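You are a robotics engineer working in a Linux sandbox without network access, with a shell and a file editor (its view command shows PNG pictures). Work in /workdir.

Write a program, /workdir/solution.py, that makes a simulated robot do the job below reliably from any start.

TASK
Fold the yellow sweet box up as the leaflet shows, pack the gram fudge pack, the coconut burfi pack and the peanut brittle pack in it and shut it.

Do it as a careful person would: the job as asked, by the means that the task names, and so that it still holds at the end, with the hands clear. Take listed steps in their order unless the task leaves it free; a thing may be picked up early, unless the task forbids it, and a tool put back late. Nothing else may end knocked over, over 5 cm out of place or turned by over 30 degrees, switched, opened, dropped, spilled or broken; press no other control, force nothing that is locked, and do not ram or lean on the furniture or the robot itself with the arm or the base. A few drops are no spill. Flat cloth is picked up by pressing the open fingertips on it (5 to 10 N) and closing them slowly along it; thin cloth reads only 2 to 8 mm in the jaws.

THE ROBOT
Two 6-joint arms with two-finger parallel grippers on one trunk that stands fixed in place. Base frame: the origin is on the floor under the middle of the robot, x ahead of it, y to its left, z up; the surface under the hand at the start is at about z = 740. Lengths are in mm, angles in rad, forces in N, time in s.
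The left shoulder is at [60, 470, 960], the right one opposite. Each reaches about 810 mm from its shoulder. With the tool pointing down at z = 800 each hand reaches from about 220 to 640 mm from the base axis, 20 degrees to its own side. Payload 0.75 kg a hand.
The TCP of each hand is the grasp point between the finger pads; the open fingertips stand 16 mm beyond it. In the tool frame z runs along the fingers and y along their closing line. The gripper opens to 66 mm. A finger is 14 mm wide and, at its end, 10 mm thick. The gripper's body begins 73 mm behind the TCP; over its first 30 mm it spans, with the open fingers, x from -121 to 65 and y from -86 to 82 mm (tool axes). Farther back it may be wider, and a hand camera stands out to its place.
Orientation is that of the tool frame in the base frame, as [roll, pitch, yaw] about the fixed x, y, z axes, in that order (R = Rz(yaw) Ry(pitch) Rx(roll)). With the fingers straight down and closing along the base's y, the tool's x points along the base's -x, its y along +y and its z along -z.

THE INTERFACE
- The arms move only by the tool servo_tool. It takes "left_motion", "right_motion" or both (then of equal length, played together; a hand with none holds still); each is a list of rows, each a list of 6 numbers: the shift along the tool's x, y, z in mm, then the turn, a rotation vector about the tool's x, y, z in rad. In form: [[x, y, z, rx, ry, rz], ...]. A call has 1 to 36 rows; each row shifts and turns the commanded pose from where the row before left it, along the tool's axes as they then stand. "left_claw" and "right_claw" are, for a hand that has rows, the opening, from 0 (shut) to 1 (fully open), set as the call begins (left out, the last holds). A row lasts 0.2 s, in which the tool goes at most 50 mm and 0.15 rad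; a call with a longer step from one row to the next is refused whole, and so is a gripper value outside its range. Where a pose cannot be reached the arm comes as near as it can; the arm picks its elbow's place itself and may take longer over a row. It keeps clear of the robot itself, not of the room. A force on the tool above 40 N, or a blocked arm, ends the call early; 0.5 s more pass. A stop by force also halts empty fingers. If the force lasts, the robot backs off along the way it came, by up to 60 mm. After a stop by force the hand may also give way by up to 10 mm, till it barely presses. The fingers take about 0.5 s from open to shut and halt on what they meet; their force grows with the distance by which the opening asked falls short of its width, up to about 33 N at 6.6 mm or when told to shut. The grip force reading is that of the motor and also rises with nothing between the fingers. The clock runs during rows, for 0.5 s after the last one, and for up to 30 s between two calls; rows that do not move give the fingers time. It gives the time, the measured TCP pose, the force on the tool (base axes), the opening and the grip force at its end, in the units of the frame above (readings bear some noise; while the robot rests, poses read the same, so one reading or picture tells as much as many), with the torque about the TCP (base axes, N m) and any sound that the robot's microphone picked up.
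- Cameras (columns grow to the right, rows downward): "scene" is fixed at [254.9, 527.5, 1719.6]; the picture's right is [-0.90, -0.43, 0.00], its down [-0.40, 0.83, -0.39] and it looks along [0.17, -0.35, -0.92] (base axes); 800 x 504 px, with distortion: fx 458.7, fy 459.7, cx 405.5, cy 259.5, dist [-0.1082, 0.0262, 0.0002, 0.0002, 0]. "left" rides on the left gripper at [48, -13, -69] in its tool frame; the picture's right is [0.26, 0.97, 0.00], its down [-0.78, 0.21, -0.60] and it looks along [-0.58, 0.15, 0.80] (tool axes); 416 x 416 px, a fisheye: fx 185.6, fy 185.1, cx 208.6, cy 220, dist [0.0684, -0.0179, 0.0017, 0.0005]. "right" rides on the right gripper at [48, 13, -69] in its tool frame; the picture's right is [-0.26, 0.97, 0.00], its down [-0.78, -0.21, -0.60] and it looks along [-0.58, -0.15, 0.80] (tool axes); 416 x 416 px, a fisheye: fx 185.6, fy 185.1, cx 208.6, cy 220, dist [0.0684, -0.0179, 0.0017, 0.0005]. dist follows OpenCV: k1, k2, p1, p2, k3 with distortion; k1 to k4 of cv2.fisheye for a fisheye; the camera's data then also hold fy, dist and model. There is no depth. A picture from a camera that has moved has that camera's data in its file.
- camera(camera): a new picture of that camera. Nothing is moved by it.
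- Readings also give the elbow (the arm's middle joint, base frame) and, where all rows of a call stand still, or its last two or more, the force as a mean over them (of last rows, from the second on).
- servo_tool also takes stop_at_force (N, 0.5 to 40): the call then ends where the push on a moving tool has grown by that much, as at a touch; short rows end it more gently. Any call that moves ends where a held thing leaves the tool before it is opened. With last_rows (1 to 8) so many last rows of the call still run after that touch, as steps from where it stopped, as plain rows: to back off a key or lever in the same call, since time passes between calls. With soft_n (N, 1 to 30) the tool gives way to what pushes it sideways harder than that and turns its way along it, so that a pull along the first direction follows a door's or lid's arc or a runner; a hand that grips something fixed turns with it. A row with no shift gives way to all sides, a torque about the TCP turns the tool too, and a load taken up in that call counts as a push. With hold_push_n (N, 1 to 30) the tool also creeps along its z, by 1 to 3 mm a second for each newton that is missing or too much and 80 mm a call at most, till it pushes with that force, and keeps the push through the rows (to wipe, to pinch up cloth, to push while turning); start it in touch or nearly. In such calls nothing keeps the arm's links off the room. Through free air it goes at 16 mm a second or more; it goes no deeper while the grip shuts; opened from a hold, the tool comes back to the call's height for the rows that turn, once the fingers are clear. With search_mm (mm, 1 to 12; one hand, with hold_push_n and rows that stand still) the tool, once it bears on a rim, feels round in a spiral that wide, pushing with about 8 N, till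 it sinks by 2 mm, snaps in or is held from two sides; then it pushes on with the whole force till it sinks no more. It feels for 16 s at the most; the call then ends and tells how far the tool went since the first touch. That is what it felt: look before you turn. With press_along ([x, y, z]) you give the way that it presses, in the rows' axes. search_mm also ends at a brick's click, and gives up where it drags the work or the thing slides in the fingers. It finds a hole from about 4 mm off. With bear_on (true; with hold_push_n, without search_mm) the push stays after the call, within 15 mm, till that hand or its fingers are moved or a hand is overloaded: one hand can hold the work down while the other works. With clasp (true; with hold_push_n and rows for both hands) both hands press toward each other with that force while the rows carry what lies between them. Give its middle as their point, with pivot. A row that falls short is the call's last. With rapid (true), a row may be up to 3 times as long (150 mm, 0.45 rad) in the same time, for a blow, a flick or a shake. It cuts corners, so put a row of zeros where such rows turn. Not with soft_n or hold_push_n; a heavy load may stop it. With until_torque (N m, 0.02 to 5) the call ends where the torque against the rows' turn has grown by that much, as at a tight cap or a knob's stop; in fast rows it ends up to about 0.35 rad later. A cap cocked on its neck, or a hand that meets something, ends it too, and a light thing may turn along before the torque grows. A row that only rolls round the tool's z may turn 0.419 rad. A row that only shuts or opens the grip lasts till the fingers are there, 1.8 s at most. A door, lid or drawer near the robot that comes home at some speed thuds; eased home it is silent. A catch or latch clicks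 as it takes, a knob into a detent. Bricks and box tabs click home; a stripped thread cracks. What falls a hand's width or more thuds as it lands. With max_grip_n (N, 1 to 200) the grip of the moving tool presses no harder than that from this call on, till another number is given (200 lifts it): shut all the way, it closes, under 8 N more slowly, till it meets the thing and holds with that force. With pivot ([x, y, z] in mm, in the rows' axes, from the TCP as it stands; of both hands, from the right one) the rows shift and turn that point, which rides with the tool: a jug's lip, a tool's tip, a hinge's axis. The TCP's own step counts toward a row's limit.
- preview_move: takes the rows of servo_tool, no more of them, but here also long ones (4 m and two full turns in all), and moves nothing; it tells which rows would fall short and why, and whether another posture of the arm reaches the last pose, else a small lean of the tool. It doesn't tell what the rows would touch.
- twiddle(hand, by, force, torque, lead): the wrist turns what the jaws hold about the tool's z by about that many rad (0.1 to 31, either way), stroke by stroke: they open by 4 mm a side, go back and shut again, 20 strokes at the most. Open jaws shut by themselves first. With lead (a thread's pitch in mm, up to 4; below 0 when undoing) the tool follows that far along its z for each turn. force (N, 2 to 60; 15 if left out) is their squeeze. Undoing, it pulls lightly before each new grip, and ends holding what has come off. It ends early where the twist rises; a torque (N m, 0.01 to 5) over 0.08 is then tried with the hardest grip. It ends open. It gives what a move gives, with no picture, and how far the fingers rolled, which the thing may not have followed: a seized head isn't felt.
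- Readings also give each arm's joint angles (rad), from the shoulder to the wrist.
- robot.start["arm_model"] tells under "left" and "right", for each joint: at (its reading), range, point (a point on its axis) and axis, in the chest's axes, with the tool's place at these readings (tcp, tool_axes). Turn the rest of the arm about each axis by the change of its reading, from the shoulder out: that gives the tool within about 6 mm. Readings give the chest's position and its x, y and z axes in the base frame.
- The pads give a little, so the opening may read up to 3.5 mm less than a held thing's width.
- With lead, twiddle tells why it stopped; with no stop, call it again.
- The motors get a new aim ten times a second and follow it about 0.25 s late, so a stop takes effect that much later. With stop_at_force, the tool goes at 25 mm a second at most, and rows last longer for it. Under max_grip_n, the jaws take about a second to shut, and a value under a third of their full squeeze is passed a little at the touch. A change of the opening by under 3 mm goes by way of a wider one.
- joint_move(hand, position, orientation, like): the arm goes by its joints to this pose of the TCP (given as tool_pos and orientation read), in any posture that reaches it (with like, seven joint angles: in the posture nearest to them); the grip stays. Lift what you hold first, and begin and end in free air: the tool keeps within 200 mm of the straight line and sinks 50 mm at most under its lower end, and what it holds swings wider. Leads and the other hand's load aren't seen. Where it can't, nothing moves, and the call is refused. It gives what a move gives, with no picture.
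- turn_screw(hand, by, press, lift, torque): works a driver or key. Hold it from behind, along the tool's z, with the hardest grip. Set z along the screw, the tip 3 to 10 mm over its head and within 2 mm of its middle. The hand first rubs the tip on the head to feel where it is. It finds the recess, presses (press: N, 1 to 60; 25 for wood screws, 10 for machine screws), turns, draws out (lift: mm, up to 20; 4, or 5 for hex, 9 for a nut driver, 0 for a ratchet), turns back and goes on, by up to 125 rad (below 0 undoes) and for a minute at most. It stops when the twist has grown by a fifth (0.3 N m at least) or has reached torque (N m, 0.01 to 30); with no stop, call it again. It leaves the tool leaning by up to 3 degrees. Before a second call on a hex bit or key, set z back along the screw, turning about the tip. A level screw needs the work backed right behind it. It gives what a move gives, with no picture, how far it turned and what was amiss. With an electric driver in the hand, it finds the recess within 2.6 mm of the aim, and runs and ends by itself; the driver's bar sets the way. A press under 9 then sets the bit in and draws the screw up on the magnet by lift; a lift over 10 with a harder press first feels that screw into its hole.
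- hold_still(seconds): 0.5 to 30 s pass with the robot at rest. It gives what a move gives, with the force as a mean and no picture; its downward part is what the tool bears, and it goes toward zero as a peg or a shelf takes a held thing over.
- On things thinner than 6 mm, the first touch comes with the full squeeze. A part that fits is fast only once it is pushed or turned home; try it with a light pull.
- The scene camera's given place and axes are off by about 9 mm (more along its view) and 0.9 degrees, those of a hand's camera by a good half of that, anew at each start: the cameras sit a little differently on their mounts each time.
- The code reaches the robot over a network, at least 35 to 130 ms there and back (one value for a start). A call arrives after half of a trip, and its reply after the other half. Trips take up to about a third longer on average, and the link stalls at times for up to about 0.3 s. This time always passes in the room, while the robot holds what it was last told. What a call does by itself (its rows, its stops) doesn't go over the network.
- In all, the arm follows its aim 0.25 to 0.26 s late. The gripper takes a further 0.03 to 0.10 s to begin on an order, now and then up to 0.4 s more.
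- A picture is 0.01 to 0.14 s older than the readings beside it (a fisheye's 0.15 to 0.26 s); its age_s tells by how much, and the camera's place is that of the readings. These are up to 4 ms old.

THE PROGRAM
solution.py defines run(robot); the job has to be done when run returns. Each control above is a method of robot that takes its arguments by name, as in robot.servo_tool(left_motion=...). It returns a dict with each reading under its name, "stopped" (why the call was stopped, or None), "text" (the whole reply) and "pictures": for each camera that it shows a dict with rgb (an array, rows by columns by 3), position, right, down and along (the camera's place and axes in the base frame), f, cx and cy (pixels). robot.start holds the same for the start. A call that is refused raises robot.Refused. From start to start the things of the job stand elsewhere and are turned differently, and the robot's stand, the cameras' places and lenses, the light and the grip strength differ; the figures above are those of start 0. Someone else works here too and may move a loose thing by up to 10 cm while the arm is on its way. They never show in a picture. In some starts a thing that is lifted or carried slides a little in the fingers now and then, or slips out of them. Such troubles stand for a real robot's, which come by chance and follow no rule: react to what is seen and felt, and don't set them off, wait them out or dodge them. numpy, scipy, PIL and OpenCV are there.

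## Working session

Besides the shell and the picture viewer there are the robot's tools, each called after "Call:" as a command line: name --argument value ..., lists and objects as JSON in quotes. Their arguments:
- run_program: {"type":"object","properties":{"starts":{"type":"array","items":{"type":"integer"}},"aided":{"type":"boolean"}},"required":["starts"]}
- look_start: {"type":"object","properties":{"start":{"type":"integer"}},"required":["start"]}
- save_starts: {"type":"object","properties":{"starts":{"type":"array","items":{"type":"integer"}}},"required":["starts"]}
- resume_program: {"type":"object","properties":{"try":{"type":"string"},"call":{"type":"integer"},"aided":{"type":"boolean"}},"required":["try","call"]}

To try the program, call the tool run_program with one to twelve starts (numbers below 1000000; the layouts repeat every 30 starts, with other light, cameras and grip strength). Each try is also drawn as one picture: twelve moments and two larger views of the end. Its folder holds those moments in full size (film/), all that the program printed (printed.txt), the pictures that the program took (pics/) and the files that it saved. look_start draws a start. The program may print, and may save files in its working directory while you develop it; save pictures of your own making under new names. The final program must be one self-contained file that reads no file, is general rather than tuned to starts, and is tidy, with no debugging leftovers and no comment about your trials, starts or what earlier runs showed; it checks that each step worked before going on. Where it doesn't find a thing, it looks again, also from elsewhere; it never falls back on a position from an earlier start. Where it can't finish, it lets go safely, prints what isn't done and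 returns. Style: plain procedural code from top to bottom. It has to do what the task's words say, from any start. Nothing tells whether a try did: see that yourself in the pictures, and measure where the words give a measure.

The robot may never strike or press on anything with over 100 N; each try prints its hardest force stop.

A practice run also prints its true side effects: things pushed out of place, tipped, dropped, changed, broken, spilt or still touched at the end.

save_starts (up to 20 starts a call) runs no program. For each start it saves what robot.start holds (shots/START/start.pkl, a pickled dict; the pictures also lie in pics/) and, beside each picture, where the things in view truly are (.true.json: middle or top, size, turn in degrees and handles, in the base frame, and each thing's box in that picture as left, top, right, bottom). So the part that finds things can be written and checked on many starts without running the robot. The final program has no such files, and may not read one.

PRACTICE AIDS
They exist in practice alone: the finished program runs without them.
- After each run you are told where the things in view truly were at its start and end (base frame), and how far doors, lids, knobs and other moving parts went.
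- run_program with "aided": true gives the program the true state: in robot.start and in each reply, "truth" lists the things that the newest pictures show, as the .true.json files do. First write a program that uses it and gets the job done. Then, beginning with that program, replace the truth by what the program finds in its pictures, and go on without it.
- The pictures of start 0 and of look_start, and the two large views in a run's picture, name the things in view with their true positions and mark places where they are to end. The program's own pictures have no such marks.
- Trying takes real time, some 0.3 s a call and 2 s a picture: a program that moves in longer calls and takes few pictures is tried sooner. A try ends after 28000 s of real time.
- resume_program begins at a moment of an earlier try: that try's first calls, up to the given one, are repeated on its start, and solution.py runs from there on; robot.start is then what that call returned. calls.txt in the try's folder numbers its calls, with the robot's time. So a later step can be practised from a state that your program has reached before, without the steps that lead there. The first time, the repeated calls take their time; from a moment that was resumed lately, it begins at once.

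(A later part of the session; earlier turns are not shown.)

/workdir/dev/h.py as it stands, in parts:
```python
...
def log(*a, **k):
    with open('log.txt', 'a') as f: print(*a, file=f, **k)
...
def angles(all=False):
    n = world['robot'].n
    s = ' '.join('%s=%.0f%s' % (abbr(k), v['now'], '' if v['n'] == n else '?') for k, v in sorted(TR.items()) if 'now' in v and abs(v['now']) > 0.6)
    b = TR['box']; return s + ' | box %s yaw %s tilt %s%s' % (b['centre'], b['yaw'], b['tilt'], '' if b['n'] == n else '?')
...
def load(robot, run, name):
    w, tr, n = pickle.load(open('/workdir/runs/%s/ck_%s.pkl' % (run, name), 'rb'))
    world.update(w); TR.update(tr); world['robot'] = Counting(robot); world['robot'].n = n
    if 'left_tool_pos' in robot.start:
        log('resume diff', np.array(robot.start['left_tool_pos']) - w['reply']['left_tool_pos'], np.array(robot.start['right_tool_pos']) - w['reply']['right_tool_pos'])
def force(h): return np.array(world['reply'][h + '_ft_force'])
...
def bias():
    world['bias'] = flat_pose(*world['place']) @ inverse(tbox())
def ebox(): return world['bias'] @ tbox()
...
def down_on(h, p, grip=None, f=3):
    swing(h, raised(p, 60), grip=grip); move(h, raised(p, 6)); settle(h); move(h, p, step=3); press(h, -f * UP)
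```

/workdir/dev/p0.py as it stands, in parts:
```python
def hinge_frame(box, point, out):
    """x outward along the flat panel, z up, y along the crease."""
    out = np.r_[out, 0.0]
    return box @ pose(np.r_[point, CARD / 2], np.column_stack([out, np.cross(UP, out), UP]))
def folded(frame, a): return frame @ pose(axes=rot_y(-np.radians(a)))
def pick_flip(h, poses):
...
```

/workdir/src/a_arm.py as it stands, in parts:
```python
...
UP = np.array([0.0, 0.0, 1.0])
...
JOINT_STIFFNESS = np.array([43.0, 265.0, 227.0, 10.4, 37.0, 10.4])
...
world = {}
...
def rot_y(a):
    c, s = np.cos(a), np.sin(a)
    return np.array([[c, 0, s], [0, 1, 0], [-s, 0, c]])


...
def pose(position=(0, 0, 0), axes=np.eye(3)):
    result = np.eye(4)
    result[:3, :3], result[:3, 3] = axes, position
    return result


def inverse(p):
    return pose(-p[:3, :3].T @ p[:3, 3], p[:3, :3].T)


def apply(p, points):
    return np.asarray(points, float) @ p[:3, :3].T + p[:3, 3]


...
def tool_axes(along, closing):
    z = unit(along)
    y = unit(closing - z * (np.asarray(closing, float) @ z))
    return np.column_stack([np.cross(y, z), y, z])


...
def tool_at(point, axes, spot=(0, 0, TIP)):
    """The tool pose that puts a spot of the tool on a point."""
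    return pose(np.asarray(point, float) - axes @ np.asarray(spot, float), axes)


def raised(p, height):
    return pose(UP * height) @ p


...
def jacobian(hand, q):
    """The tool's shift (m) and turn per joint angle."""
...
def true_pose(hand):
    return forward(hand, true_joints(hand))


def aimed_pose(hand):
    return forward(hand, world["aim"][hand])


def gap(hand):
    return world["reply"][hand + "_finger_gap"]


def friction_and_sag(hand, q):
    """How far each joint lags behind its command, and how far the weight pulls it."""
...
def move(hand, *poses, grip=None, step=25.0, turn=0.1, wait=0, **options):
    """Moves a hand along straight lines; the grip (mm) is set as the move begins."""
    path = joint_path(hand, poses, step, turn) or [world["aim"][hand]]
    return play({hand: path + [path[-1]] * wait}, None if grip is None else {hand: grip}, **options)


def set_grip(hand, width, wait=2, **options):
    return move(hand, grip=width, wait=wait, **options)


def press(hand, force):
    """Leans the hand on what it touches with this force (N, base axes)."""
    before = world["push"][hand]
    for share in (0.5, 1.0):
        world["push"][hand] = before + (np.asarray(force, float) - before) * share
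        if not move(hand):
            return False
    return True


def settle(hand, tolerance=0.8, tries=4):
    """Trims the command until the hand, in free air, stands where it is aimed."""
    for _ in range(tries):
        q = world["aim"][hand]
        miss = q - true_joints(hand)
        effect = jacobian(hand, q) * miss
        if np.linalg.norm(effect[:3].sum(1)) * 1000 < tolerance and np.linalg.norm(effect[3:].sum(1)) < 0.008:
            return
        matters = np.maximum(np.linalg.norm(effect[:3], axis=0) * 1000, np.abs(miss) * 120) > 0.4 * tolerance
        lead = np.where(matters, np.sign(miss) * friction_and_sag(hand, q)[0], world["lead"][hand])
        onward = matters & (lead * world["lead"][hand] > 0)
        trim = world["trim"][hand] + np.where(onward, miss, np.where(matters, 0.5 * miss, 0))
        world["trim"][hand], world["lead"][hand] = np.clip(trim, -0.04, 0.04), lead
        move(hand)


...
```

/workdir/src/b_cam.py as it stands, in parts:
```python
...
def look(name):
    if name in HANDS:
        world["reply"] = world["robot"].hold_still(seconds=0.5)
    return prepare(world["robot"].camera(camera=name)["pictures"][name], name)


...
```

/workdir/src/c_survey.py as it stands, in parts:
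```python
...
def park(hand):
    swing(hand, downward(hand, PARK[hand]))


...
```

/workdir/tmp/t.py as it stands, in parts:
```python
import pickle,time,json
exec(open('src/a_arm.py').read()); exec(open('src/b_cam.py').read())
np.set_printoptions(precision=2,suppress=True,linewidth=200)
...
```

```bash
cd /workdir; ./lastlog
```

```text
## /workdir/runs/012_start0
resume diff [-0.2  0.3  0.3] [-0.3  0.5  0.2]
q [ 0.1  0.6  1.8  0.   0.7 -0.2  0.6  0.7  1.8 -0.9  1.2  0.9]
down [34.3  0.5  0.8] [ 1.1 -0.7 12.1]  | box [347.0, 310.0, 741.0] yaw -107.0 tilt 0
shut 46.1 7.3 [33.9  0.5  0.7] [ 2.5 -0.1 12.8]  | box [347.0, 310.0, 741.0] yaw -107.0 tilt 0
10 43.6 0.1 [-2.  -0.1 -0.2] [10.9 -1.2  0.1]  | box [346.0, 310.0, 741.0] yaw -107.0 tilt 0
20 43.3 0.0 [-2.8 -0.7 -1.2] [-2.   3.  10.3]  | box [346.0, 309.0, 741.0] yaw -107.0 tilt 0
30 43.0 0.1 [-2.9 -0.8 -1.2] [-4.4  7.4 11.8]  | box [346.0, 309.0, 741.0] yaw -107.0 tilt 0
40 42.6 0.0 [-3.5 -0.9 -2.5] [-1.4  7.3 11.7]  | box [345.0, 308.0, 741.0] yaw -107.0 tilt 0
50 42.1 0.0 [-3.6 -0.8 -2.6] [-1.2  6.6 16.5]  | box [345.0, 307.0, 741.0] yaw -106.0 tilt 0
back  | box [345.0, 306.0, 741.0] yaw -106.0 tilt 0
free  | box [343.0, 298.0, 741.0] yaw -106.0 tilt 0
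  STOP 72 stopped in row 4 (left hand): the force on the tool passed its limit at 53 N (the readings are from after the stop); the commanded pose is now the measured one
in [0. 0. 0.] [-6.8 -2.5  3.3]  | box [343.0, 298.0, 741.0] yaw -106.0 tilt 0
shut 0.0 25.2 [ 9.8  2.5 -6.5]  | box [343.0, 298.0, 741.0] yaw -106.0 tilt 0
62 [ 1.3  0.9 -0. ] [10.9  0.2 -4.9]  | box [343.0, 298.0, 741.0] yaw -106.0 tilt 0
80 [ 1.5  1.3 -0.3] [11.  -0.8 -4.5]  | box [343.0, 298.0, 741.0] yaw -106.0 tilt 0
98 [1.  2.4 0.7] [-4.8  2.8  2. ]  | box [343.0, 298.0, 741.0] yaw -106.0 tilt 0
115 [0.6 2.2 1. ] [-7.2  4.5  2.6]  | box [343.0, 298.0, 741.0] yaw -106.0 tilt 0
back  | box [343.0, 298.0, 741.0] yaw -106.0 tilt 0
free  | box [343.0, 298.0, 741.0] yaw -106.0 tilt 0
q [ 0.8  0.7  1.6 -0.   0.9  0.5  0.4  0.7  1.8  1.2  0.9 -0.8]
down [36.   1.2  1.5] [-5.1  5.3 10.3]  | box [343.0, 298.0, 741.0] yaw -106.0 tilt 0
shut 45.8 5.5 [35.9  1.   1.7] [-0.7  1.2 10.1]  | box [343.0, 297.0, 741.0] yaw -106.0 tilt 0
10 43.5 0.1 [-0.6  0.2  0.4] [ 7.2 -9.6  0. ]  | box [343.0, 298.0, 741.0] yaw -106.0 tilt 0
20 43.3 0.0 [-0.6  1.2 -0.3] [ 5.7 -7.8  2.2]  | box [343.0, 299.0, 741.0] yaw -106.0 tilt 0
30 43.3 0.0 [ 1.8  3.2 -1.1] [ 0.4 -2.8  7.7]  | box [345.0, 301.0, 741.0] yaw -106.0 tilt 0
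40 42.9 0.0 [ 1.4  3.  -2.1] [-0.2 -3.8 10.3]  | box [345.0, 301.0, 741.0] yaw -106.0 tilt 0
50 42.6 0.1 [ 1.5  2.5 -2.6] [-2.2 -3.1 11.8]  | box [345.0, 301.0, 741.0] yaw -106.0 tilt 0
back  | box [346.0, 303.0, 741.0] yaw -106.0 tilt 0
free  | box [347.0, 310.0, 741.0] yaw -106.0 tilt 0
  STOP 102 stopped in row 1 (left hand): the force on the tool passed its limit at 40 N (the readings are from after the stop); the commanded pose is now the measured one
in [ -3.4 -12.4  19.5] [ -2.5 -12.5  10.3]  | box [347.0, 310.0, 741.0] yaw -106.0 tilt 0
shut 0.2 26.3 [  7.6 -11.6  -5.9]  | box [347.0, 311.0, 741.0] yaw -106.0 tilt 0
62 [ 0.5 -1.8  1.7] [  7.9 -10.6  -5.6]  | box [347.0, 311.0, 741.0] yaw -106.0 tilt 0
80 [-0.2 -2.8  2. ] [ 8.6 -7.5 -3.5]  | box [347.0, 311.0, 741.0] yaw -106.0 tilt 0
98 [-0.4 -1.6  2.2] [ 8.4 -6.1 -4.2]  | box [347.0, 311.0, 741.0] yaw -106.0 tilt 0
115 [ 0.4 -2.6  3.5] [-0.2 -0.1  2.5]  | box [347.0, 311.0, 741.0] yaw -106.0 tilt 0
back  | box [347.0, 311.0, 741.0] yaw -106.0 tilt 0
free  | box [347.0, 311.0, 741.0] yaw -106.0 tilt 0
== checkpoint ears call 111 t 171.1
```

```bash
cd /workdir; cat > dev/e9.py <<'EOF'
def run(robot):
    load(robot, '010_start0', 'cal'); look('scene'); bias()
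    h = 'left'; L = 57.2
    for name, s, Y, mode in (('left back ear', -1, 92, 0), ('right back ear', 1, 92, 1)):
        frame = hinge_frame(ebox(), (s * 94.1, Y), (s, 0)); g = L - 12
        def st(tag):
            P = inverse(frame) @ true_pose(h); c = apply(P, [(0, k * gap(h) / 2, 16) for k in (-1, 1)]); c = c[np.argsort(c[:, 0])]
            log(tag, 'A', c[0, ::2] + [0, .8], 'B', c[1, ::2] + [0, .8], gap(h), world['reply'][h + '_grasp_force'], force(h), angles())
        def T(x, z, tilt, gp): return tool_at((x, 0, z - 0.8), rot_y(np.radians(tilt)) @ tool_axes(-UP, (1, 0, 0)), (0, gp / 2, 16))
        F = pick_flip(h, [frame @ T(L, 0, a, g) for a in (0, -50)])
        if mode == 0:
            down_on(h, frame @ T(L + 5, 0.7, 4, g + 4) @ F, grip=g + 4, f=3); st('down')
            move(h, frame @ T(L - 3, 0.7, 4, g + 4) @ F, step=2); st('push')
            frame = frame @ pose((-6, 0, 0)); T0 = T(L, 0.7, 0.5, g + 4) @ F
            move(h, folded(frame, 6) @ T0, step=1.5); st('lift')
            press(h, -12 * UP); st('press')
            set_grip(h, g); st('shut'); T0 = T(L, 0.7, 0.5, g + 4) @ F
        else:
            T0 = T(L + 5, 0.4, 2, g + 12) @ F
            down_on(h, frame @ T0, grip=g + 12, f=18); st('down'); look(h)
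            set_grip(h, g); st('shut'); look(h)
        for a in (2, 4, 6, 9, 12, 16, 20, 30, 40, 50):
            if mode == 0 and a <= 6: continue
            move(h, folded(frame, a) @ T0, turn=0.04); st(a)
        look(h)
        move(h, folded(frame, 25) @ T0, turn=0.06); st('back')
        set_grip(h, 66); world['push'][h] = np.zeros(3)
        move(h, aimed_pose(h) @ pose((0, 0, -30)), raised(aimed_pose(h) @ pose((0, 0, -30)), 40)); log('free', angles()); park(h); look('scene')
EOF
./b dev/p0.py dev/e9.py
```

```text
(no output)
```

Call:
resume_program --try "010_start0" --call 46 --aided true

```text
start 0: the program ran to its end; ended at 156 s after 60 calls; force stops 0; side effects: none; picture: runs/013_start0/film.png
truly, at the start (base frame, mm): yellow sweet box middle [347.0, 310.0, 741.0], turned -107.0 degrees; gram fudge pack middle [419.0, -28.0, 753.0], turned -109.0 degrees; yellow sweet box inside top [351.0, 309.0, 742.0], turned -107.0 degrees; coconut burfi pack middle [489.0, -54.0, 753.0], turned -114.0 degrees; peanut brittle pack middle [559.0, -81.0, 753.0], turned -110.0 degrees; yellow sweet box back wall middle [440.0, 282.0, 741.0], turned to -0.0 degrees (shut 90.0, open 0.0); yellow sweet box front wall middle [254.0, 338.0, 741.0], turned to 0.0 degrees (shut 90.0, open 0.0); yellow sweet box left outer wall middle [385.0, 438.0, 741.0], turned to -0.0 degrees (shut 90.0, open 0.0); yellow sweet box left back ear middle [474.0, 399.0, 741.0], turned to 0.0 degrees (shut 90.0, open 0.0); yellow sweet box left front ear middle [290.0, 454.0, 741.0], turned to -0.0 degrees (shut 90.0, open 0.0); yellow sweet box left wall top middle [397.0, 476.0, 741.0], turned to 0.0 degrees (shut 90.0, open 0.0); yellow sweet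 box right outer wall middle [309.0, 182.0, 741.0], turned to 0.0 degrees (shut 90.0, open 0.0); yellow sweet box right back ear middle [404.0, 166.0, 741.0], turned to 0.0 degrees (shut 90.0, open 0.0); yellow sweet box right front ear middle [220.0, 221.0, 741.0], turned to -0.0 degrees (shut 90.0, open 0.0); yellow sweet box left inner wall middle [408.0, 512.0, 741.0], turned to 0.0 degrees (shut 90.0, open 0.0); yellow sweet box lid middle [532.0, 255.0, 741.0], turned to -0.0 degrees (shut 90.0, open 0.0)
truly, at the end (base frame, mm): yellow sweet box middle [349.0, 314.0, 741.0], turned -109.0 degrees; gram fudge pack middle [419.0, -28.0, 753.0], turned -109.0 degrees; yellow sweet box inside top [352.0, 313.0, 743.0], turned -109.0 degrees; coconut burfi pack middle [489.0, -54.0, 753.0], turned -114.0 degrees; peanut brittle pack middle [559.0, -81.0, 753.0], turned -110.0 degrees; yellow sweet box left front ear middle [297.0, 460.0, 741.0], turned to 0.0 degrees (shut 90.0, open 0.0); orange t-shirt middle [339.0, 862.0, 778.0]; yellow sweet box left inner wall middle [416.0, 514.0, 741.0], turned to 0.0 degrees (shut 90.0, open 0.0); yellow sweet box left wall top middle [404.0, 478.0, 741.0], turned to 0.0 degrees (shut 90.0, open 0.0); small steel tray middle [489.0, -54.0, 744.0], turned -111.0 degrees; yellow sweet box left outer wall middle [391.0, 441.0, 741.0], turned to -0.0 degrees (shut 90.0, open 0.0); blue plastic basin middle [445.0, 857.0, 765.0], turned -90.0 degrees; yellow sweet box front wall middle [257.0, 345.0, 741.0], turned to -0.0 degrees (shut 90.0, open 0.0); yellow sweet box right inner wall middle [281.0, 114.0, 741.0], turned to -0.0 degrees (shut 90.0, open 0.0); yellow sweet box left back ear middle [479.0, 399.0, 741.0],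 turned to 0.2 degrees (shut 90.0, open 0.0); checked towel middle [543.0, 865.0, 769.0]
truly, parts that move: yellow sweet box back wall turns from 90 (shut) to 0 (open) degrees: -0 at the start, -0 to 0.1 on the way, 0 at the end; yellow sweet box front wall turns from 90 (shut) to 0 (open) degrees: 0 at the start, 0 to 0 on the way, -0 at the end; yellow sweet box left outer wall turns from 90 (shut) to 0 (open) degrees: -0 at the start, -0 to 0.1 on the way, -0 at the end; yellow sweet box left back ear turns from 90 (shut) to 0 (open) degrees: 0 at the start, 0 to 0.2 on the way, 0.2 at the end; yellow sweet box left front ear turns from 90 (shut) to 0 (open) degrees: -0 at the start, -0 to -0 on the way, 0 at the end; yellow sweet box left wall top turns from 90 (shut) to 0 (open) degrees: 0 at the start, 0 to 0 on the way, 0 at the end; yellow sweet box right outer wall turns from 90 (shut) to 0 (open) degrees: 0 at the start, 0 to 0.2 on the way, 0 at the end; yellow sweet box right back ear turns from 90 (shut) to 0 (open) degrees: 0 at the start, 0 to 0.2 on the way, 0.2 at the end
```

```bash
cd /workdir; ./lastlog
```

```text
## /workdir/runs/013_start0
resume diff [-0.2  0.3  0.3] [-0.3  0.5  0.2]
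down A [13.5  4.5] B [62.2  1. ] 48.9 0.0 [-3.   0.4  5.2]  | box [347.0, 310.0, 741.0] yaw -107.0 tilt 0
push A [7.6 4.4] B [56.7  1.1] 49.2 0.2 [ 7.6  1.  -3.4]  | box [347.0, 310.0, 741.0] yaw -107.0 tilt 0
lift A [9.9 3.3] B [58.3  7.5] 48.6 0.1 [4.  0.6 0.1]  | box [347.0, 307.0, 741.0] yaw -107.0 tilt 0
press A [8.8 3.2] B [57.2  7.6] 48.6 0.2 [2.3 1.5 3.3]  | box [347.0, 306.0, 741.0] yaw -107.0 tilt 0
shut A [8.4 3.5] B [53.6  7.3] 45.4 0.1 [0.6 1.2 1.8]  | box [346.0, 305.0, 741.0] yaw -107.0 tilt 0
9 A [7.9 3.4] B [52.9  9.2] 45.4 0.0 [ 7.6 -0.6  2.8]  | box [346.0, 305.0, 741.0] yaw -107.0 tilt 0
12 A [7.9 3.6] B [52.2 11.5] 45.0 0.0 [5.7 1.7 4.5]  | box [346.0, 305.0, 741.0] yaw -107.0 tilt 0
16 A [7.5 4.2] B [50.7 14.8] 44.5 0.0 [-0.4  3.9 13. ]  | box [346.0, 304.0, 741.0] yaw -107.0 tilt 0
20 A [7.4 4.7] B [49.7 18.3] 44.5 0.1 [-2.5  5.4 13. ]  | box [346.0, 304.0, 741.0] yaw -107.0 tilt 0
30 A [6.8 5.5] B [45.6 25.4] 43.7 0.0 [-2.9  8.4 19. ]  | box [346.0, 304.0, 741.0] yaw -107.0 tilt 0
40 A [4.5 6.8] B [39.5 32.2] 43.3 0.0 [ 0.1  9.  17.5]  | box [345.0, 302.0, 741.0] yaw -106.0 tilt 0
50 A [2.4 7.7] B [32.7 38.5] 43.3 0.0 [ 0.7  9.3 20.4]  | box [345.0, 300.0, 741.0] yaw -106.0 tilt 0
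back A [2.4 5.4] B [43.8 22.4] 44.8 0.1 [ 6.8 -0.6  7. ]  | box [343.0, 301.0, 741.0] yaw -107.0 tilt 0
free  | box [342.0, 296.0, 741.0] yaw -107.0 tilt 0
down A [4.7 2.6] B [61.7  0.8] 57.0 0.1 [ 6.9 -6.9 20. ]  | box [342.0, 296.0, 741.0] yaw -107.0 tilt 0
shut A [8.8 2.5] B [57.3  1.1] 48.5 10.3 [ 1.9 -3.2 19.4]  | box [342.0, 297.0, 741.0] yaw -107.0 tilt 0
2 A [9.4 3. ] B [55.3  3.1] 45.9 1.4 [ 6.9 -9.6  8.9]  | box [342.0, 297.0, 741.0] yaw -107.0 tilt 0
4 A [9.3 3.1] B [54.2  4.3] 44.9 0.1 [  8.3 -10.1   8. ]  | box [342.0, 297.0, 741.0] yaw -107.0 tilt 0
6 A [8.3 3.2] B [53.2  5.8] 45.0 0.1 [ 7.5 -9.7  7.7]  | box [342.0, 299.0, 741.0] yaw -108.0 tilt 0
9 A [8.2 3.4] B [52.9  7.9] 45.0 0.0 [  7.2 -10.2   5.9]  | box [343.0, 299.0, 741.0] yaw -108.0 tilt 0
12 A [6.  3.3] B [50.5  9.8] 45.0 0.1 [  7.2 -10.7   6.1]  | box [343.0, 301.0, 741.0] yaw -108.0 tilt 0
16 A [5.7 3.8] B [49.6 13.3] 44.9 0.0 [  5.9 -10.1   7.9]  | box [343.0, 302.0, 741.0] yaw -108.0 tilt 0
20 A [3.8 4.1] B [46.5 15.8] 44.4 0.0 [  5.8 -10.3   7.7]  | box [343.0, 304.0, 741.0] yaw -108.0 tilt 0
30 A [1.5 5.4] B [41.  23.4] 43.5 0.0 [ 0.8 -7.1 17.7]  | box [346.0, 306.0, 741.0] yaw -109.0 tilt 0
40 A [0.2 5.8] B [36.2 29.7] 43.3 0.1 [-0.5 -9.4 22.3]  | box [346.0, 307.0, 741.0] yaw -109.0 tilt 0
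50 A [-0.6  7.2] B [30.2 36. ] 42.3 0.0 [ -2.1 -10.9  24.3]  | box [346.0, 307.0, 741.0] yaw -109.0 tilt 0
back A [-0.4  4.4] B [41.  19.4] 44.2 0.0 [-1.5 -1.2  9.8]  | box [346.0, 308.0, 741.0] yaw -109.0 tilt 0
free  | box [349.0, 314.0, 741.0] yaw -109.0 tilt 0
```

```bash
cd /workdir; cat > dev/e9.py <<'EOF'
def run(robot):
    load(robot, '010_start0', 'cal'); look('scene'); bias()
    h = 'left'; L = 57.2
    for name, s, Y, mode in (('left back ear', -1, 92, 0), ('right back ear', 1, 92, 1), ('left front ear', -1, -92, 2)):
        frame = hinge_frame(ebox(), (s * 94.1, Y), (s, 0)); g = L - 10
        def st(tag):
            P = inverse(frame) @ true_pose(h); c = apply(P, [(0, k * gap(h) / 2, 16) for k in (-1, 1)]); c = c[np.argsort(c[:, 0])]
            log(tag, 'A', c[0, ::2] + [0, .8], 'B', c[1, ::2] + [0, .8], gap(h), world['reply'][h + '_grasp_force'], force(h), angles())
        def T(x, z, tilt, gp): return tool_at((x, 0, z - 0.8), rot_y(np.radians(tilt)) @ tool_axes(-UP, (1, 0, 0)), (0, gp / 2, 16))
        F = pick_flip(h, [frame @ T(L, 0, a, g) for a in (0, -50)])
        if mode in (0, 2):
            down_on(h, frame @ T(L + 5, 0.5, 3, g + 2) @ F, grip=g + 2, f=4); st('down')
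            move(h, frame @ T(L - 9, 0.5, 3, g + 2) @ F, step=2); st('push')
            frame = hinge_frame(ebox(), (s * 94.1, Y), (s, 0)); st('new')
            x = max(apply(inverse(frame) @ true_pose(h), [(0, k * gap(h) / 2, 16) for k in (-1, 1)])[:, 0])
            T0 = T(x - 1, 0.2, 1, g + 2) @ F
            move(h, frame @ T0); press(h, -14 * UP); st('press')
            set_grip(h, 0, max_grip_n=6 if mode == 0 else 12, wait=6); st('shut')
        else:
            T0 = T(L + 5, 0.4, 1.5, g + 16) @ F
            down_on(h, frame @ T0, grip=g + 16, f=10); st('down')
            set_grip(h, g - 6, max_grip_n=200); st('shut'); look(h)
        for a in (2, 4, 7, 12, 20, 35, 50):
            move(h, folded(frame, a) @ T0, turn=0.04); st(a)
        look(h)
        move(h, folded(frame, 25) @ T0, turn=0.06); st('back')
        set_grip(h, 66, max_grip_n=200); world['push'][h] = np.zeros(3)
        move(h, aimed_pose(h) @ pose((0, 0, -30)), raised(aimed_pose(h) @ pose((0, 0, -30)), 40)); log('free', angles()); park(h); look('scene')
EOF
./b dev/p0.py dev/e9.py
```

```text
(no output)
```

Call:
resume_program --try "010_start0" --call 46 --aided true

```text
start 0: the program ran to its end; ended at 197 s after 79 calls; force stops 1, the hardest at 40 N; side effects: none; picture: runs/014_start0/film.png
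truly, at the start (base frame, mm): yellow sweet box middle [347.0, 310.0, 741.0], turned -107.0 degrees; gram fudge pack middle [419.0, -28.0, 753.0], turned -109.0 degrees; yellow sweet box inside top [351.0, 309.0, 742.0], turned -107.0 degrees; coconut burfi pack middle [489.0, -54.0, 753.0], turned -114.0 degrees; peanut brittle pack middle [559.0, -81.0, 753.0], turned -110.0 degrees; yellow sweet box back wall middle [440.0, 282.0, 741.0], turned to -0.0 degrees (shut 90.0, open 0.0); yellow sweet box front wall middle [254.0, 338.0, 741.0], turned to 0.0 degrees (shut 90.0, open 0.0); yellow sweet box left outer wall middle [385.0, 438.0, 741.0], turned to -0.0 degrees (shut 90.0, open 0.0); yellow sweet box left back ear middle [474.0, 399.0, 741.0], turned to 0.0 degrees (shut 90.0, open 0.0); yellow sweet box left front ear middle [290.0, 454.0, 741.0], turned to -0.0 degrees (shut 90.0, open 0.0); yellow sweet box left wall top middle [397.0, 476.0, 741.0], turned to 0.0 degrees (shut 90.0, open 0.0); yellow sweet box right outer wall middle [309.0, 182.0, 741.0], turned to 0.0 degrees (shut 90.0, open 0.0); yellow sweet box right back ear middle [404.0, 166.0, 741.0], turned to 0.0 degrees (shut 90.0, open 0.0); yellow sweet box right front ear middle [220.0, 221.0, 741.0], turned to -0.0 degrees (shut 90.0, open 0.0); yellow sweet box left inner wall middle [408.0, 512.0, 741.0], turned to 0.0 degrees (shut 90.0, open 0.0); yellow sweet box lid middle [532.0, 255.0, 741.0], turned to -0.0 degrees (shut 90.0, open 0.0)
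truly, at the end (base frame, mm): yellow sweet box middle [342.0, 309.0, 741.0], turned -105.0 degrees; gram fudge pack middle [419.0, -28.0, 753.0], turned -109.0 degrees; yellow sweet box inside top [346.0, 308.0, 743.0], turned -105.0 degrees; coconut burfi pack middle [489.0, -54.0, 753.0], turned -114.0 degrees; peanut brittle pack middle [559.0, -81.0, 753.0], turned -110.0 degrees; yellow sweet box left front ear middle [282.0, 452.0, 742.0], turned to 0.6 degrees (shut 90.0, open 0.0); yellow sweet box left inner wall middle [398.0, 513.0, 741.0], turned to -0.0 degrees (shut 90.0, open 0.0); orange t-shirt middle [339.0, 862.0, 778.0]; yellow sweet box left wall top middle [388.0, 476.0, 741.0], turned to -0.0 degrees (shut 90.0, open 0.0); small steel tray middle [489.0, -54.0, 744.0], turned -111.0 degrees; yellow sweet box left outer wall middle [378.0, 438.0, 741.0], turned to 0.0 degrees (shut 90.0, open 0.0); blue plastic basin middle [445.0, 857.0, 765.0], turned -90.0 degrees; yellow sweet box front wall middle [249.0, 335.0, 741.0], turned to 0.0 degrees (shut 90.0, open 0.0); yellow sweet box left back ear middle [467.0, 401.0, 741.0], turned to 0.2 degrees (shut 90.0, open 0.0); yellow sweet box right inner wall middle [286.0, 106.0, 741.0], turned to -0.0 degrees (shut 90.0, open 0.0); checked towel middle [543.0, 865.0, 769.0]
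truly, parts that move: yellow sweet box back wall turns from 90 (shut) to 0 (open) degrees: -0 at the start, -0.1 to -0 on the way, -0 at the end; yellow sweet box front wall turns from 90 (shut) to 0 (open) degrees: 0 at the start, 0 to 0 on the way, 0 at the end; yellow sweet box left outer wall turns from 90 (shut) to 0 (open) degrees: -0 at the start, -0 to 0.1 on the way, 0 at the end; yellow sweet box left back ear turns from 90 (shut) to 0 (open) degrees: 0 at the start, 0 to 0.2 on the way, 0.2 at the end; yellow sweet box left front ear turns from 90 (shut) to 0 (open) degrees: -0 at the start, -0 to 0.6 on the way, 0.6 at the end; yellow sweet box left wall top turns from 90 (shut) to 0 (open) degrees: 0 at the start, 0 to 0 on the way, -0 at the end; yellow sweet box right outer wall turns from 90 (shut) to 0 (open) degrees: 0 at the start, 0 to 0.1 on the way, 0 at the end; yellow sweet box right back ear turns from 90 (shut) to 0 (open) degrees: 0 at the start, 0 to 0.1 on the way, -0 at the end
```

```bash
cd /workdir; ./lastlog
```

```text
## /workdir/runs/014_start0
resume diff [-0.2  0.3  0.3] [-0.3  0.5  0.2]
down A [14.2  3.6] B [63.  1.] 48.9 0.0 [-6.3 -0.4  4.9]  | box [347.0, 310.0, 741.0] yaw -107.0 tilt 0
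push A [4.6 3.1] B [54.   0.7] 49.4 2.1 [ 8.5  3.9 -0.4]  | box [346.0, 308.0, 741.0] yaw -107.0 tilt 0
new A [6.8 3.1] B [56.2  0.7] 49.4 2.1 [ 8.5  3.9 -0.4]  | box [346.0, 308.0, 741.0] yaw -107.0 tilt 0
press A [4.6 2.6] B [53.5  1.8] 48.9 1.0 [ 7.7 -2.   6.2]  | box [345.0, 305.0, 741.0] yaw -107.0 tilt 0
shut A [6.4 2.6] B [52.9  1.9] 46.5 4.3 [ 8.  -1.3  5.7]  | box [345.0, 305.0, 741.0] yaw -107.0 tilt 0
2 A [8.2 2.7] B [45.6  3.1] 37.4 1.0 [ 7.1 -2.8  3.8]  | box [345.0, 306.0, 741.0] yaw -107.0 tilt 0
4 A [12.5  2.8] B [36.2  3.7] 23.8 0.7 [ 8.5 -4.2  6.3]  | box [346.0, 309.0, 741.0] yaw -107.0 tilt 0
7 A [21.4  3.5] B [26.9  4. ] 5.6 0.9 [ 4.  -1.9  0.4]  | box [348.0, 315.0, 741.0] yaw -106.0 tilt 0
12 A [25.5  4.3] B [25.7  4.3] 0.2 8.8 [ 4.5 -0.6  0. ]  | box [349.0, 320.0, 741.0] yaw -105.0 tilt 0
20 A [24.5  4.4] B [24.7  4.4] 0.2 9.2 [-3.9  3.8  9.8]  | box [349.0, 319.0, 741.0] yaw -105.0 tilt 0
35 A [17.2  6.5] B [17.4  6.6] 0.2 8.1 [-4.3  5.8 10.1]  | box [345.0, 312.0, 741.0] yaw -104.0 tilt 0
50 A [11.6  8.1] B [11.7  8.2] 0.2 8.2 [-3.   7.1 11.4]  | box [341.0, 308.0, 741.0] yaw -104.0 tilt 0
back A [15.3  5.2] B [15.5  5.3] 0.2 8.2 [ 5.5 -5.1  1.2]  | box [344.0, 311.0, 741.0] yaw -105.0 tilt 0
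free  | box [342.0, 289.0, 741.0] yaw -106.0 tilt 0
down A [-2.2  2.9] B [63.   1.3] 65.3 0.1 [ 2.1 -4.9 11.2]  | box [342.0, 289.0, 741.0] yaw -106.0 tilt 0
shut A [8.2 2.7] B [50.1  1.7] 42.0 2.1 [ 1.4 -3.5 10.9]  | box [344.0, 296.0, 741.0] yaw -106.0 tilt 0
2 A [8.3 3. ] B [49.2  3.2] 40.9 0.0 [ 8.3 -9.   1.2]  | box [344.0, 296.0, 741.0] yaw -106.0 tilt 0
4 A [7.9 3. ] B [48.7  4.6] 40.9 0.0 [ 8.  -9.8  1.7]  | box [344.0, 297.0, 741.0] yaw -106.0 tilt 0
7 A [7.5 3.3] B [48.3  6.9] 40.9 0.0 [ 7.6 -7.2  1.7]  | box [343.0, 297.0, 741.0] yaw -106.0 tilt 0
12 A [6.5 4. ] B [46.5 10.7] 40.6 0.1 [ 7.8 -9.   1.3]  | box [343.0, 299.0, 741.0] yaw -106.0 tilt 0
20 A [5.8 5. ] B [44.7 16.8] 40.7 0.0 [ 5.3 -7.5  2.1]  | box [343.0, 299.0, 741.0] yaw -106.0 tilt 0
35 A [4.2 6.8] B [38.2 27.6] 39.9 0.1 [ 2.2 -5.6 10.7]  | box [344.0, 300.0, 741.0] yaw -107.0 tilt 0
50 A [2.5 8.2] B [29.9 36.3] 39.3 0.1 [ 0.4 -5.7 15.7]  | box [344.0, 300.0, 741.0] yaw -107.0 tilt 0
back A [2.6 6. ] B [40.1 21.1] 40.5 0.2 [ 1.2 -0.2  2.1]  | box [343.0, 302.0, 741.0] yaw -106.0 tilt 0
free  | box [345.0, 309.0, 741.0] yaw -105.0 tilt 0
down A [12.9  2.9] B [61.7  0.3] 48.9 0.3 [-1.8  3.8 16.6]  | box [345.0, 309.0, 741.0] yaw -105.0 tilt 0
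push A [1.8 3.4] B [51.2  0.8] 49.5 3.2 [5.8 6.1 0. ]  | box [345.0, 304.0, 741.0] yaw -104.0 tilt 0
new A [8.2 3.4] B [57.6  0.8] 49.5 3.2 [5.8 6.1 0. ]  | box [345.0, 304.0, 741.0] yaw -104.0 tilt 0
press A [6.8 2.1] B [55.6  1.2] 48.8 0.1 [ 6.6  0.1 15.5]  | box [344.0, 303.0, 741.0] yaw -104.0 tilt 0
shut A [6.9 2.2] B [54.9  1.3] 48.0 10.2 [ 2.3 -0.8 13.7]  | box [344.0, 303.0, 741.0] yaw -104.0 tilt 0
2 A [12.5  2.4] B [45.7  2.8] 33.2 1.3 [ 4.8 -4.5  6.6]  | box [344.0, 306.0, 741.0] yaw -104.0 tilt 0
4 A [29.3  2.8] B [29.4  2.8] 0.1 8.8 [ 1.4 -0.9  5. ]  | box [343.0, 321.0, 741.0] yaw -106.0 tilt 0
7 A [30.   3.1] B [30.1  3.1] 0.1 8.6 [ 3.4  1.4 -0.2]  | box [342.0, 322.0, 741.0] yaw -106.0 tilt 0
12 A [28.6  4.7] B [28.7  4.8] 0.1 8.6 [-4.1  1.7  3.4]  | box [342.0, 322.0, 741.0] yaw -106.0 tilt 0
20 A [25.6  6.8] B [25.7  6.8] 0.1 8.6 [-4.7  2.5  4.3]  | box [342.0, 321.0, 741.0] yaw -106.0 tilt 0
35 A [19.2  9.8] B [19.3  9.8] 0.1 8.5 [-4.   4.   4.1]  | box [342.0, 321.0, 741.0] yaw -106.0 tilt 0
50 A [13.5 13.1] B [13.5 13.2] 0.1 8.7 [-2.7  4.9  4.3]  | box [342.0, 321.0, 741.0] yaw -106.0 tilt 0
back A [23.4  6.4] B [23.5  6.4] 0.1 8.8 [ 5.1 -3.4 -7.5]  | box [342.0, 321.0, 741.0] yaw -106.0 tilt 0
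  STOP 122 stopped in row 1 (left hand): the force on the tool passed its limit at 40 N (the readings are from after the stop); the commanded pose is now the measured one
free  | box [342.0, 309.0, 741.0] yaw -105.0 tilt 0
```

```bash
cd /workdir; cat > dev/e9.py <<'EOF'
def run(robot):
    load(robot, '010_start0', 'cal'); look('scene'); bias()
    h = 'left'; L = 57.2
    for name, s, Y, sq in (('left back ear', -1, 92, 2.5), ('right back ear', 1, 92, 4), ('left front ear', -1, -92, 6)):
        frame = hinge_frame(ebox(), (s * 94.1, Y), (s, 0)); g = L - 10
        def st(tag):
            P = inverse(frame) @ true_pose(h); c = apply(P, [(0, k * gap(h) / 2, 16) for k in (-1, 1)]); c = c[np.argsort(c[:, 0])]
            log(tag, 'A', c[0, ::2] + [0, .8], 'B', c[1, ::2] + [0, .8], gap(h), world['reply'][h + '_grasp_force'], force(h), angles())
        def T(x, z, tilt, gp): return tool_at((x, 0, z - 0.8), rot_y(np.radians(tilt)) @ tool_axes(-UP, (1, 0, 0)), (0, gp / 2, 16))
        F = pick_flip(h, [frame @ T(L, 0, a, g) for a in (0, -50)])
        down_on(h, frame @ T(L + 5, 0, 4, g + 2) @ F, grip=g + 2, f=5); st('down')
        move(h, frame @ T(L - 9, 0, 4, g + 2) @ F, step=2); st('push')
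        frame = hinge_frame(ebox(), (s * 94.1, Y), (s, 0))
        x = max(apply(inverse(frame) @ aimed_pose(h), [(0, k * gap(h) / 2, 16) for k in (-1, 1)])[:, 0])
        press(h, -16 * UP); st('press')
        set_grip(h, 0, max_grip_n=sq, wait=4); st('shut')
        for t in (3, 2, 1, 0, -1, -3, -6):
            move(h, frame @ T(x, max(0, (1.5 - t) * 0.85), t, g + 2) @ F, turn=0.004); st(t)
        if gap(h) > g - 8:
            T0 = inverse(folded(frame, 7)) @ aimed_pose(h)
            for a in (12, 20, 35, 50):
                move(h, folded(frame, a) @ T0, turn=0.03); st(a)
            look(h)
            move(h, folded(frame, 25) @ T0, turn=0.06); st('back')
        world['push'][h] = np.zeros(3)
        move(h, raised(aimed_pose(h), 2), grip=66, max_grip_n=200)
        move(h, aimed_pose(h) @ pose((0, 0, -30)), raised(aimed_pose(h) @ pose((0, 0, -30)), 40)); log('free', angles()); park(h); look('scene')
EOF
./b dev/p0.py dev/e9.py
```

```text
(no output)
```

Call:
resume_program --try "010_start0" --call 46 --aided true

```text
start 0: the program ran to its end; ended at 206 s after 73 calls; force stops 1, the hardest at 40 N; side effects: none; picture: runs/015_start0/film.png
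truly, at the start (base frame, mm): yellow sweet box middle [347.0, 310.0, 741.0], turned -107.0 degrees; gram fudge pack middle [419.0, -28.0, 753.0], turned -109.0 degrees; yellow sweet box inside top [351.0, 309.0, 742.0], turned -107.0 degrees; coconut burfi pack middle [489.0, -54.0, 753.0], turned -114.0 degrees; peanut brittle pack middle [559.0, -81.0, 753.0], turned -110.0 degrees; yellow sweet box back wall middle [440.0, 282.0, 741.0], turned to -0.0 degrees (shut 90.0, open 0.0); yellow sweet box front wall middle [254.0, 338.0, 741.0], turned to 0.0 degrees (shut 90.0, open 0.0); yellow sweet box left outer wall middle [385.0, 438.0, 741.0], turned to -0.0 degrees (shut 90.0, open 0.0); yellow sweet box left back ear middle [474.0, 399.0, 741.0], turned to 0.0 degrees (shut 90.0, open 0.0); yellow sweet box left front ear middle [290.0, 454.0, 741.0], turned to -0.0 degrees (shut 90.0, open 0.0); yellow sweet box left wall top middle [397.0, 476.0, 741.0], turned to 0.0 degrees (shut 90.0, open 0.0); yellow sweet box right outer wall middle [309.0, 182.0, 741.0], turned to 0.0 degrees (shut 90.0, open 0.0); yellow sweet box right back ear middle [404.0, 166.0, 741.0], turned to 0.0 degrees (shut 90.0, open 0.0); yellow sweet box right front ear middle [220.0, 221.0, 741.0], turned to -0.0 degrees (shut 90.0, open 0.0); yellow sweet box left inner wall middle [408.0, 512.0, 741.0], turned to 0.0 degrees (shut 90.0, open 0.0); yellow sweet box lid middle [532.0, 255.0, 741.0], turned to -0.0 degrees (shut 90.0, open 0.0)
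truly, at the end (base frame, mm): yellow sweet box middle [344.0, 281.0, 741.0], turned -101.0 degrees; gram fudge pack middle [419.0, -28.0, 753.0], turned -109.0 degrees; yellow sweet box inside top [348.0, 281.0, 743.0], turned -101.0 degrees; coconut burfi pack middle [489.0, -54.0, 753.0], turned -114.0 degrees; peanut brittle pack middle [559.0, -81.0, 753.0], turned -110.0 degrees; yellow sweet box left inner wall middle [385.0, 488.0, 741.0], turned to 0.0 degrees (shut 90.0, open 0.0); orange t-shirt middle [339.0, 862.0, 778.0]; yellow sweet box left front ear middle [273.0, 419.0, 741.0], turned to -0.0 degrees (shut 90.0, open 0.0); yellow sweet box left wall top middle [378.0, 451.0, 741.0], turned to -0.0 degrees (shut 90.0, open 0.0); small steel tray middle [489.0, -54.0, 744.0], turned -111.0 degrees; yellow sweet box left outer wall middle [370.0, 412.0, 741.0], turned to 0.1 degrees (shut 90.0, open 0.0); yellow sweet box right inner wall middle [303.0, 74.0, 741.0], turned to 0.0 degrees (shut 90.0, open 0.0); blue plastic basin middle [445.0, 857.0, 765.0], turned -90.0 degrees; yellow sweet box right wall top middle [311.0, 112.0, 741.0], turned to 0.0 degrees (shut 90.0, open 0.0); yellow sweet box left back ear middle [462.0, 382.0, 741.0], turned to 0.2 degrees (shut 90.0, open 0.0); yellow sweet box front wall middle [249.0, 300.0, 741.0], turned to 0.0 degrees (shut 90.0, open 0.0)
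truly, parts that move: yellow sweet box back wall turns from 90 (shut) to 0 (open) degrees: -0 at the start, -0 to -0 on the way, -0 at the end; yellow sweet box front wall turns from 90 (shut) to 0 (open) degrees: 0 at the start, 0 to 0 on the way, 0 at the end; yellow sweet box left outer wall turns from 90 (shut) to 0 (open) degrees: -0 at the start, -0 to 0.2 on the way, 0.1 at the end; yellow sweet box left back ear turns from 90 (shut) to 0 (open) degrees: 0 at the start, 0 to 0.2 on the way, 0.2 at the end; yellow sweet box left front ear turns from 90 (shut) to 0 (open) degrees: -0 at the start, -0.1 to 0.1 on the way, -0 at the end; yellow sweet box left wall top turns from 90 (shut) to 0 (open) degrees: 0 at the start, 0 to 0 on the way, -0 at the end; yellow sweet box right outer wall turns from 90 (shut) to 0 (open) degrees: 0 at the start, 0 to 0 on the way, -0 at the end; yellow sweet box right back ear turns from 90 (shut) to 0 (open) degrees: 0 at the start, 0 to 0.2 on the way, 0 at the end
```

```bash
cd /workdir; ./lastlog
```

```text
## /workdir/runs/015_start0
resume diff [-0.2  0.3  0.3] [-0.3  0.5  0.2]
down A [12.4  4.4] B [61.2  1.1] 48.9 0.0 [ 1.  -0.8 10.8]  | box [347.0, 310.0, 741.0] yaw -107.0 tilt 0
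push A [3.9 4. ] B [53.2  1. ] 49.4 1.1 [10.6  3.4 -2. ]  | box [346.0, 307.0, 741.0] yaw -107.0 tilt 0
press A [6.3 3.6] B [56.   0.8] 49.7 1.3 [10.1  1.8  1.6]  | box [346.0, 306.0, 741.0] yaw -107.0 tilt 0
shut A [10.2  3. ] B [52.7  0.8] 42.5 2.6 [9.8 1.7 4.1]  | box [345.0, 304.0, 741.0] yaw -107.0 tilt 0
3 A [12.8  2.6] B [46.6  1. ] 33.8 3.7 [4.2 1.7 5.5]  | box [343.0, 299.0, 741.0] yaw -108.0 tilt 0
2 A [13.2  2.3] B [46.6  1.2] 33.4 2.5 [3.6 3.1 8.5]  | box [343.0, 299.0, 741.0] yaw -108.0 tilt 0
1 A [13.3  2.2] B [46.7  1.5] 33.4 3.2 [ 5.2  2.8 11.5]  | box [343.0, 299.0, 741.0] yaw -108.0 tilt 0
0 A [13.2  2.5] B [46.6  2.5] 33.4 3.5 [4.4 2.4 9.4]  | box [343.0, 299.0, 741.0] yaw -108.0 tilt 0
-1 A [16.2  2.5] B [30.3  2.7] 14.1 1.3 [ 5.9 -2.9  9.7]  | box [344.0, 301.0, 741.0] yaw -107.0 tilt 0
-3 A [23.4  2.7] B [23.4  2.7] 0.0 0.6 [ 4.4 -2.1  6.5]  | box [347.0, 307.0, 741.0] yaw -107.0 tilt 0
-6 A [23.7  2.9] B [23.7  2.9] 0.0 0.0 [ 7.6 -1.4  3.9]  | box [346.0, 307.0, 741.0] yaw -106.0 tilt 0
free  | box [339.0, 287.0, 741.0] yaw -108.0 tilt 0
down A [14.3  4.7] B [62.7  1.3] 48.5 0.0 [ 2.3 -1.1 13.9]  | box [339.0, 287.0, 741.0] yaw -108.0 tilt 0
push A [2.7 4.4] B [51.8  1.4] 49.2 1.7 [ 5.5 -9.8 -0.2]  | box [341.0, 292.0, 741.0] yaw -108.0 tilt 0
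press A [7.7 4.1] B [57.1  1.3] 49.5 0.9 [ 1.4 -5.1  2.9]  | box [341.0, 292.0, 741.0] yaw -108.0 tilt 0
shut A [16.4  2.7] B [45.1  1.1] 28.8 4.1 [ 3.8 -6.4  5. ]  | box [343.0, 303.0, 741.0] yaw -107.0 tilt 0
3 A [16.4  2.6] B [44.9  1.2] 28.5 3.5 [ 0.3 -3.   6.5]  | box [343.0, 303.0, 741.0] yaw -107.0 tilt 0
2 A [16.4  2.6] B [44.9  1.8] 28.5 3.7 [ 3.8 -7.3  8.3]  | box [343.0, 303.0, 741.0] yaw -107.0 tilt 0
1 A [16.4  2.7] B [44.9  2.2] 28.5 2.9 [ 4.4 -8.8  9.1]  | box [343.0, 303.0, 741.0] yaw -107.0 tilt 0
0 A [16.2  2.7] B [44.6  2.7] 28.4 4.1 [ 4.9 -9.   8. ]  | box [343.0, 303.0, 741.0] yaw -107.0 tilt 0
-1 A [19.   3.1] B [31.   3.2] 12.0 0.9 [ 1.1 -1.   4.5]  | box [344.0, 301.0, 741.0] yaw -107.0 tilt 0
-3 A [23.3  3.1] B [23.6  3.1] 0.3 0.3 [ 7.3 -6.2  6.3]  | box [344.0, 298.0, 741.0] yaw -107.0 tilt 0
-6 A [22.7  3.3] B [23.   3.3] 0.3 0.1 [ 7.3 -7.3  4.2]  | box [344.0, 298.0, 741.0] yaw -107.0 tilt 0
free  | box [347.0, 318.0, 741.0] yaw -106.0 tilt 0
down A [13.9  4.1] B [62.6  0.9] 48.8 0.0 [-3.3 -0.8  4.4]  | box [347.0, 318.0, 741.0] yaw -106.0 tilt 0
push A [2.  4.1] B [51.8  1. ] 49.9 3.0 [7.4 8.1 1.9]  | box [347.0, 314.0, 741.0] yaw -105.0 tilt 0
press A [6.2 3.8] B [55.5  0.8] 49.4 2.8 [6.1 2.6 3.3]  | box [346.0, 313.0, 741.0] yaw -105.0 tilt 0
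shut A [23.2  2.2] B [35.7  1.4] 12.6 4.0 [2.4 2.4 3.6]  | box [343.0, 296.0, 741.0] yaw -103.0 tilt 0
3 A [23.8  2. ] B [35.7  1.4] 11.9 5.5 [7.3 0.  7.5]  | box [343.0, 296.0, 741.0] yaw -103.0 tilt 0
2 A [24.  2.] B [35.6  1.5] 11.6 5.0 [2.9 0.3 6.7]  | box [343.0, 296.0, 741.0] yaw -103.0 tilt 0
1 A [24.1  1.9] B [35.7  1.7] 11.6 4.6 [ 3.5  1.9 13.9]  | box [343.0, 296.0, 741.0] yaw -103.0 tilt 0
0 A [24.   2.3] B [35.5  2.3] 11.5 4.5 [5.9 2.7 8. ]  | box [343.0, 296.0, 741.0] yaw -103.0 tilt 0
-1 A [24.2  2.3] B [33.   2.5] 8.8 4.7 [-0.2 -3.7  8.3]  | box [343.0, 296.0, 741.0] yaw -103.0 tilt 0
  STOP 114 stopped in row 9 (left hand): the force on the tool passed its limit at 40 N (the readings are from after the stop); the commanded pose is now the measured one
-3 A [27.2  2.6] B [27.2  2.6] 0.0 0.2 [-2.1  1.4  3.2]  | box [343.0, 297.0, 741.0] yaw -103.0 tilt 0
-6 A [29.5  4.6] B [29.5  4.6] 0.0 0.1 [-5.2  1.8  1.7]  | box [343.0, 297.0, 741.0] yaw -103.0 tilt 0
free  | box [344.0, 281.0, 741.0] yaw -101.0 tilt 0
```

```bash
cd /workdir; python3 - <<'EOF'
s=open('src/a_arm.py').read()
old=s[s.index('def press('):s.index('def settle(')]
new='''def press(hand, force):
    """Leans the hand on what it touches with this force (N, base axes)."""
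    q, change = world["aim"][hand], np.asarray(force, float) - world["push"][hand]
    lag = friction_and_sag(hand, q)[0]
    spring = jacobian(hand, q)[:3].T @ change / JOINT_STIFFNESS
    world["lead"][hand] = np.clip(world["lead"][hand] + 6 * spring, -lag, lag)
    world["push"][hand] = np.asarray(force, float)
    return move(hand, wait=1)


'''
open('src/a_arm.py','w').write(s.replace(old,new))
EOF
cat > dev/e9.py <<'EOF'
def run(robot):
    load(robot, '010_start0', 'cal'); look('scene'); bias()
    h = 'left'; L = 57.2
    for name, s, Y, sq in (('left back ear', -1, 92, 5), ('right back ear', 1, 92, 8), ('left front ear', -1, -92, 12)):
        frame = hinge_frame(ebox(), (s * 94.1, Y), (s, 0)); g = 62
        def st(tag):
            P = inverse(frame) @ true_pose(h); c = apply(P, [(0, k * gap(h) / 2, 16) for k in (-1, 1)]); c = c[np.argsort(c[:, 0])]
            log(tag, 'A', c[0, ::2] + [0, .8], 'B', c[1, ::2] + [0, .8], gap(h), world['reply'][h + '_grasp_force'], force(h), angles())
        def T(x, z, tilt, gp): return tool_at((x, 0, z - 0.8), rot_y(np.radians(tilt)) @ tool_axes(-UP, (1, 0, 0)), (0, gp / 2, 16))
        F = pick_flip(h, [frame @ T(L, 0, a, g) for a in (0, -50)])
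        down_on(h, frame @ T(L + 5, 0.5, 3, g) @ F, grip=g, f=5); st('down')
        move(h, frame @ T(L - 7, 0.5, 3, g) @ F, step=2); st('push')
        frame = hinge_frame(ebox(), (s * 94.1, Y), (s, 0))
        x = max(apply(inverse(frame) @ aimed_pose(h), [(0, k * gap(h) / 2, 16) for k in (-1, 1)])[:, 0])
        move(h, frame @ T(x, 0.5, 1.6, g) @ F)
        press(h, -14 * UP); st('press')
        set_grip(h, g - 14, max_grip_n=sq, wait=4); st('shut')
        T0 = inverse(frame) @ aimed_pose(h); piv = frame @ pose((x - g - 8, 0, 0)); T0 = inverse(piv) @ aimed_pose(h)
        for a in (1, 2, 3, 6, 12, 20, 35, 50):
            move(h, folded(piv, a) @ T0, turn=0.005 if a < 7 else 0.03); st(a)
            if a == 6 and gap(h) < g - 12: break
        else:
            look(h)
            move(h, folded(piv, 25) @ T0, turn=0.06); st('back')
        world['push'][h] = np.zeros(3)
        move(h, raised(aimed_pose(h), 2), grip=66, max_grip_n=200)
        move(h, aimed_pose(h) @ pose((0, 0, -30)), raised(aimed_pose(h) @ pose((0, 0, -30)), 40)); log('free', angles()); park(h); look('scene')
EOF
./b dev/p0.py dev/e9.py
```

```text
(no output)
```

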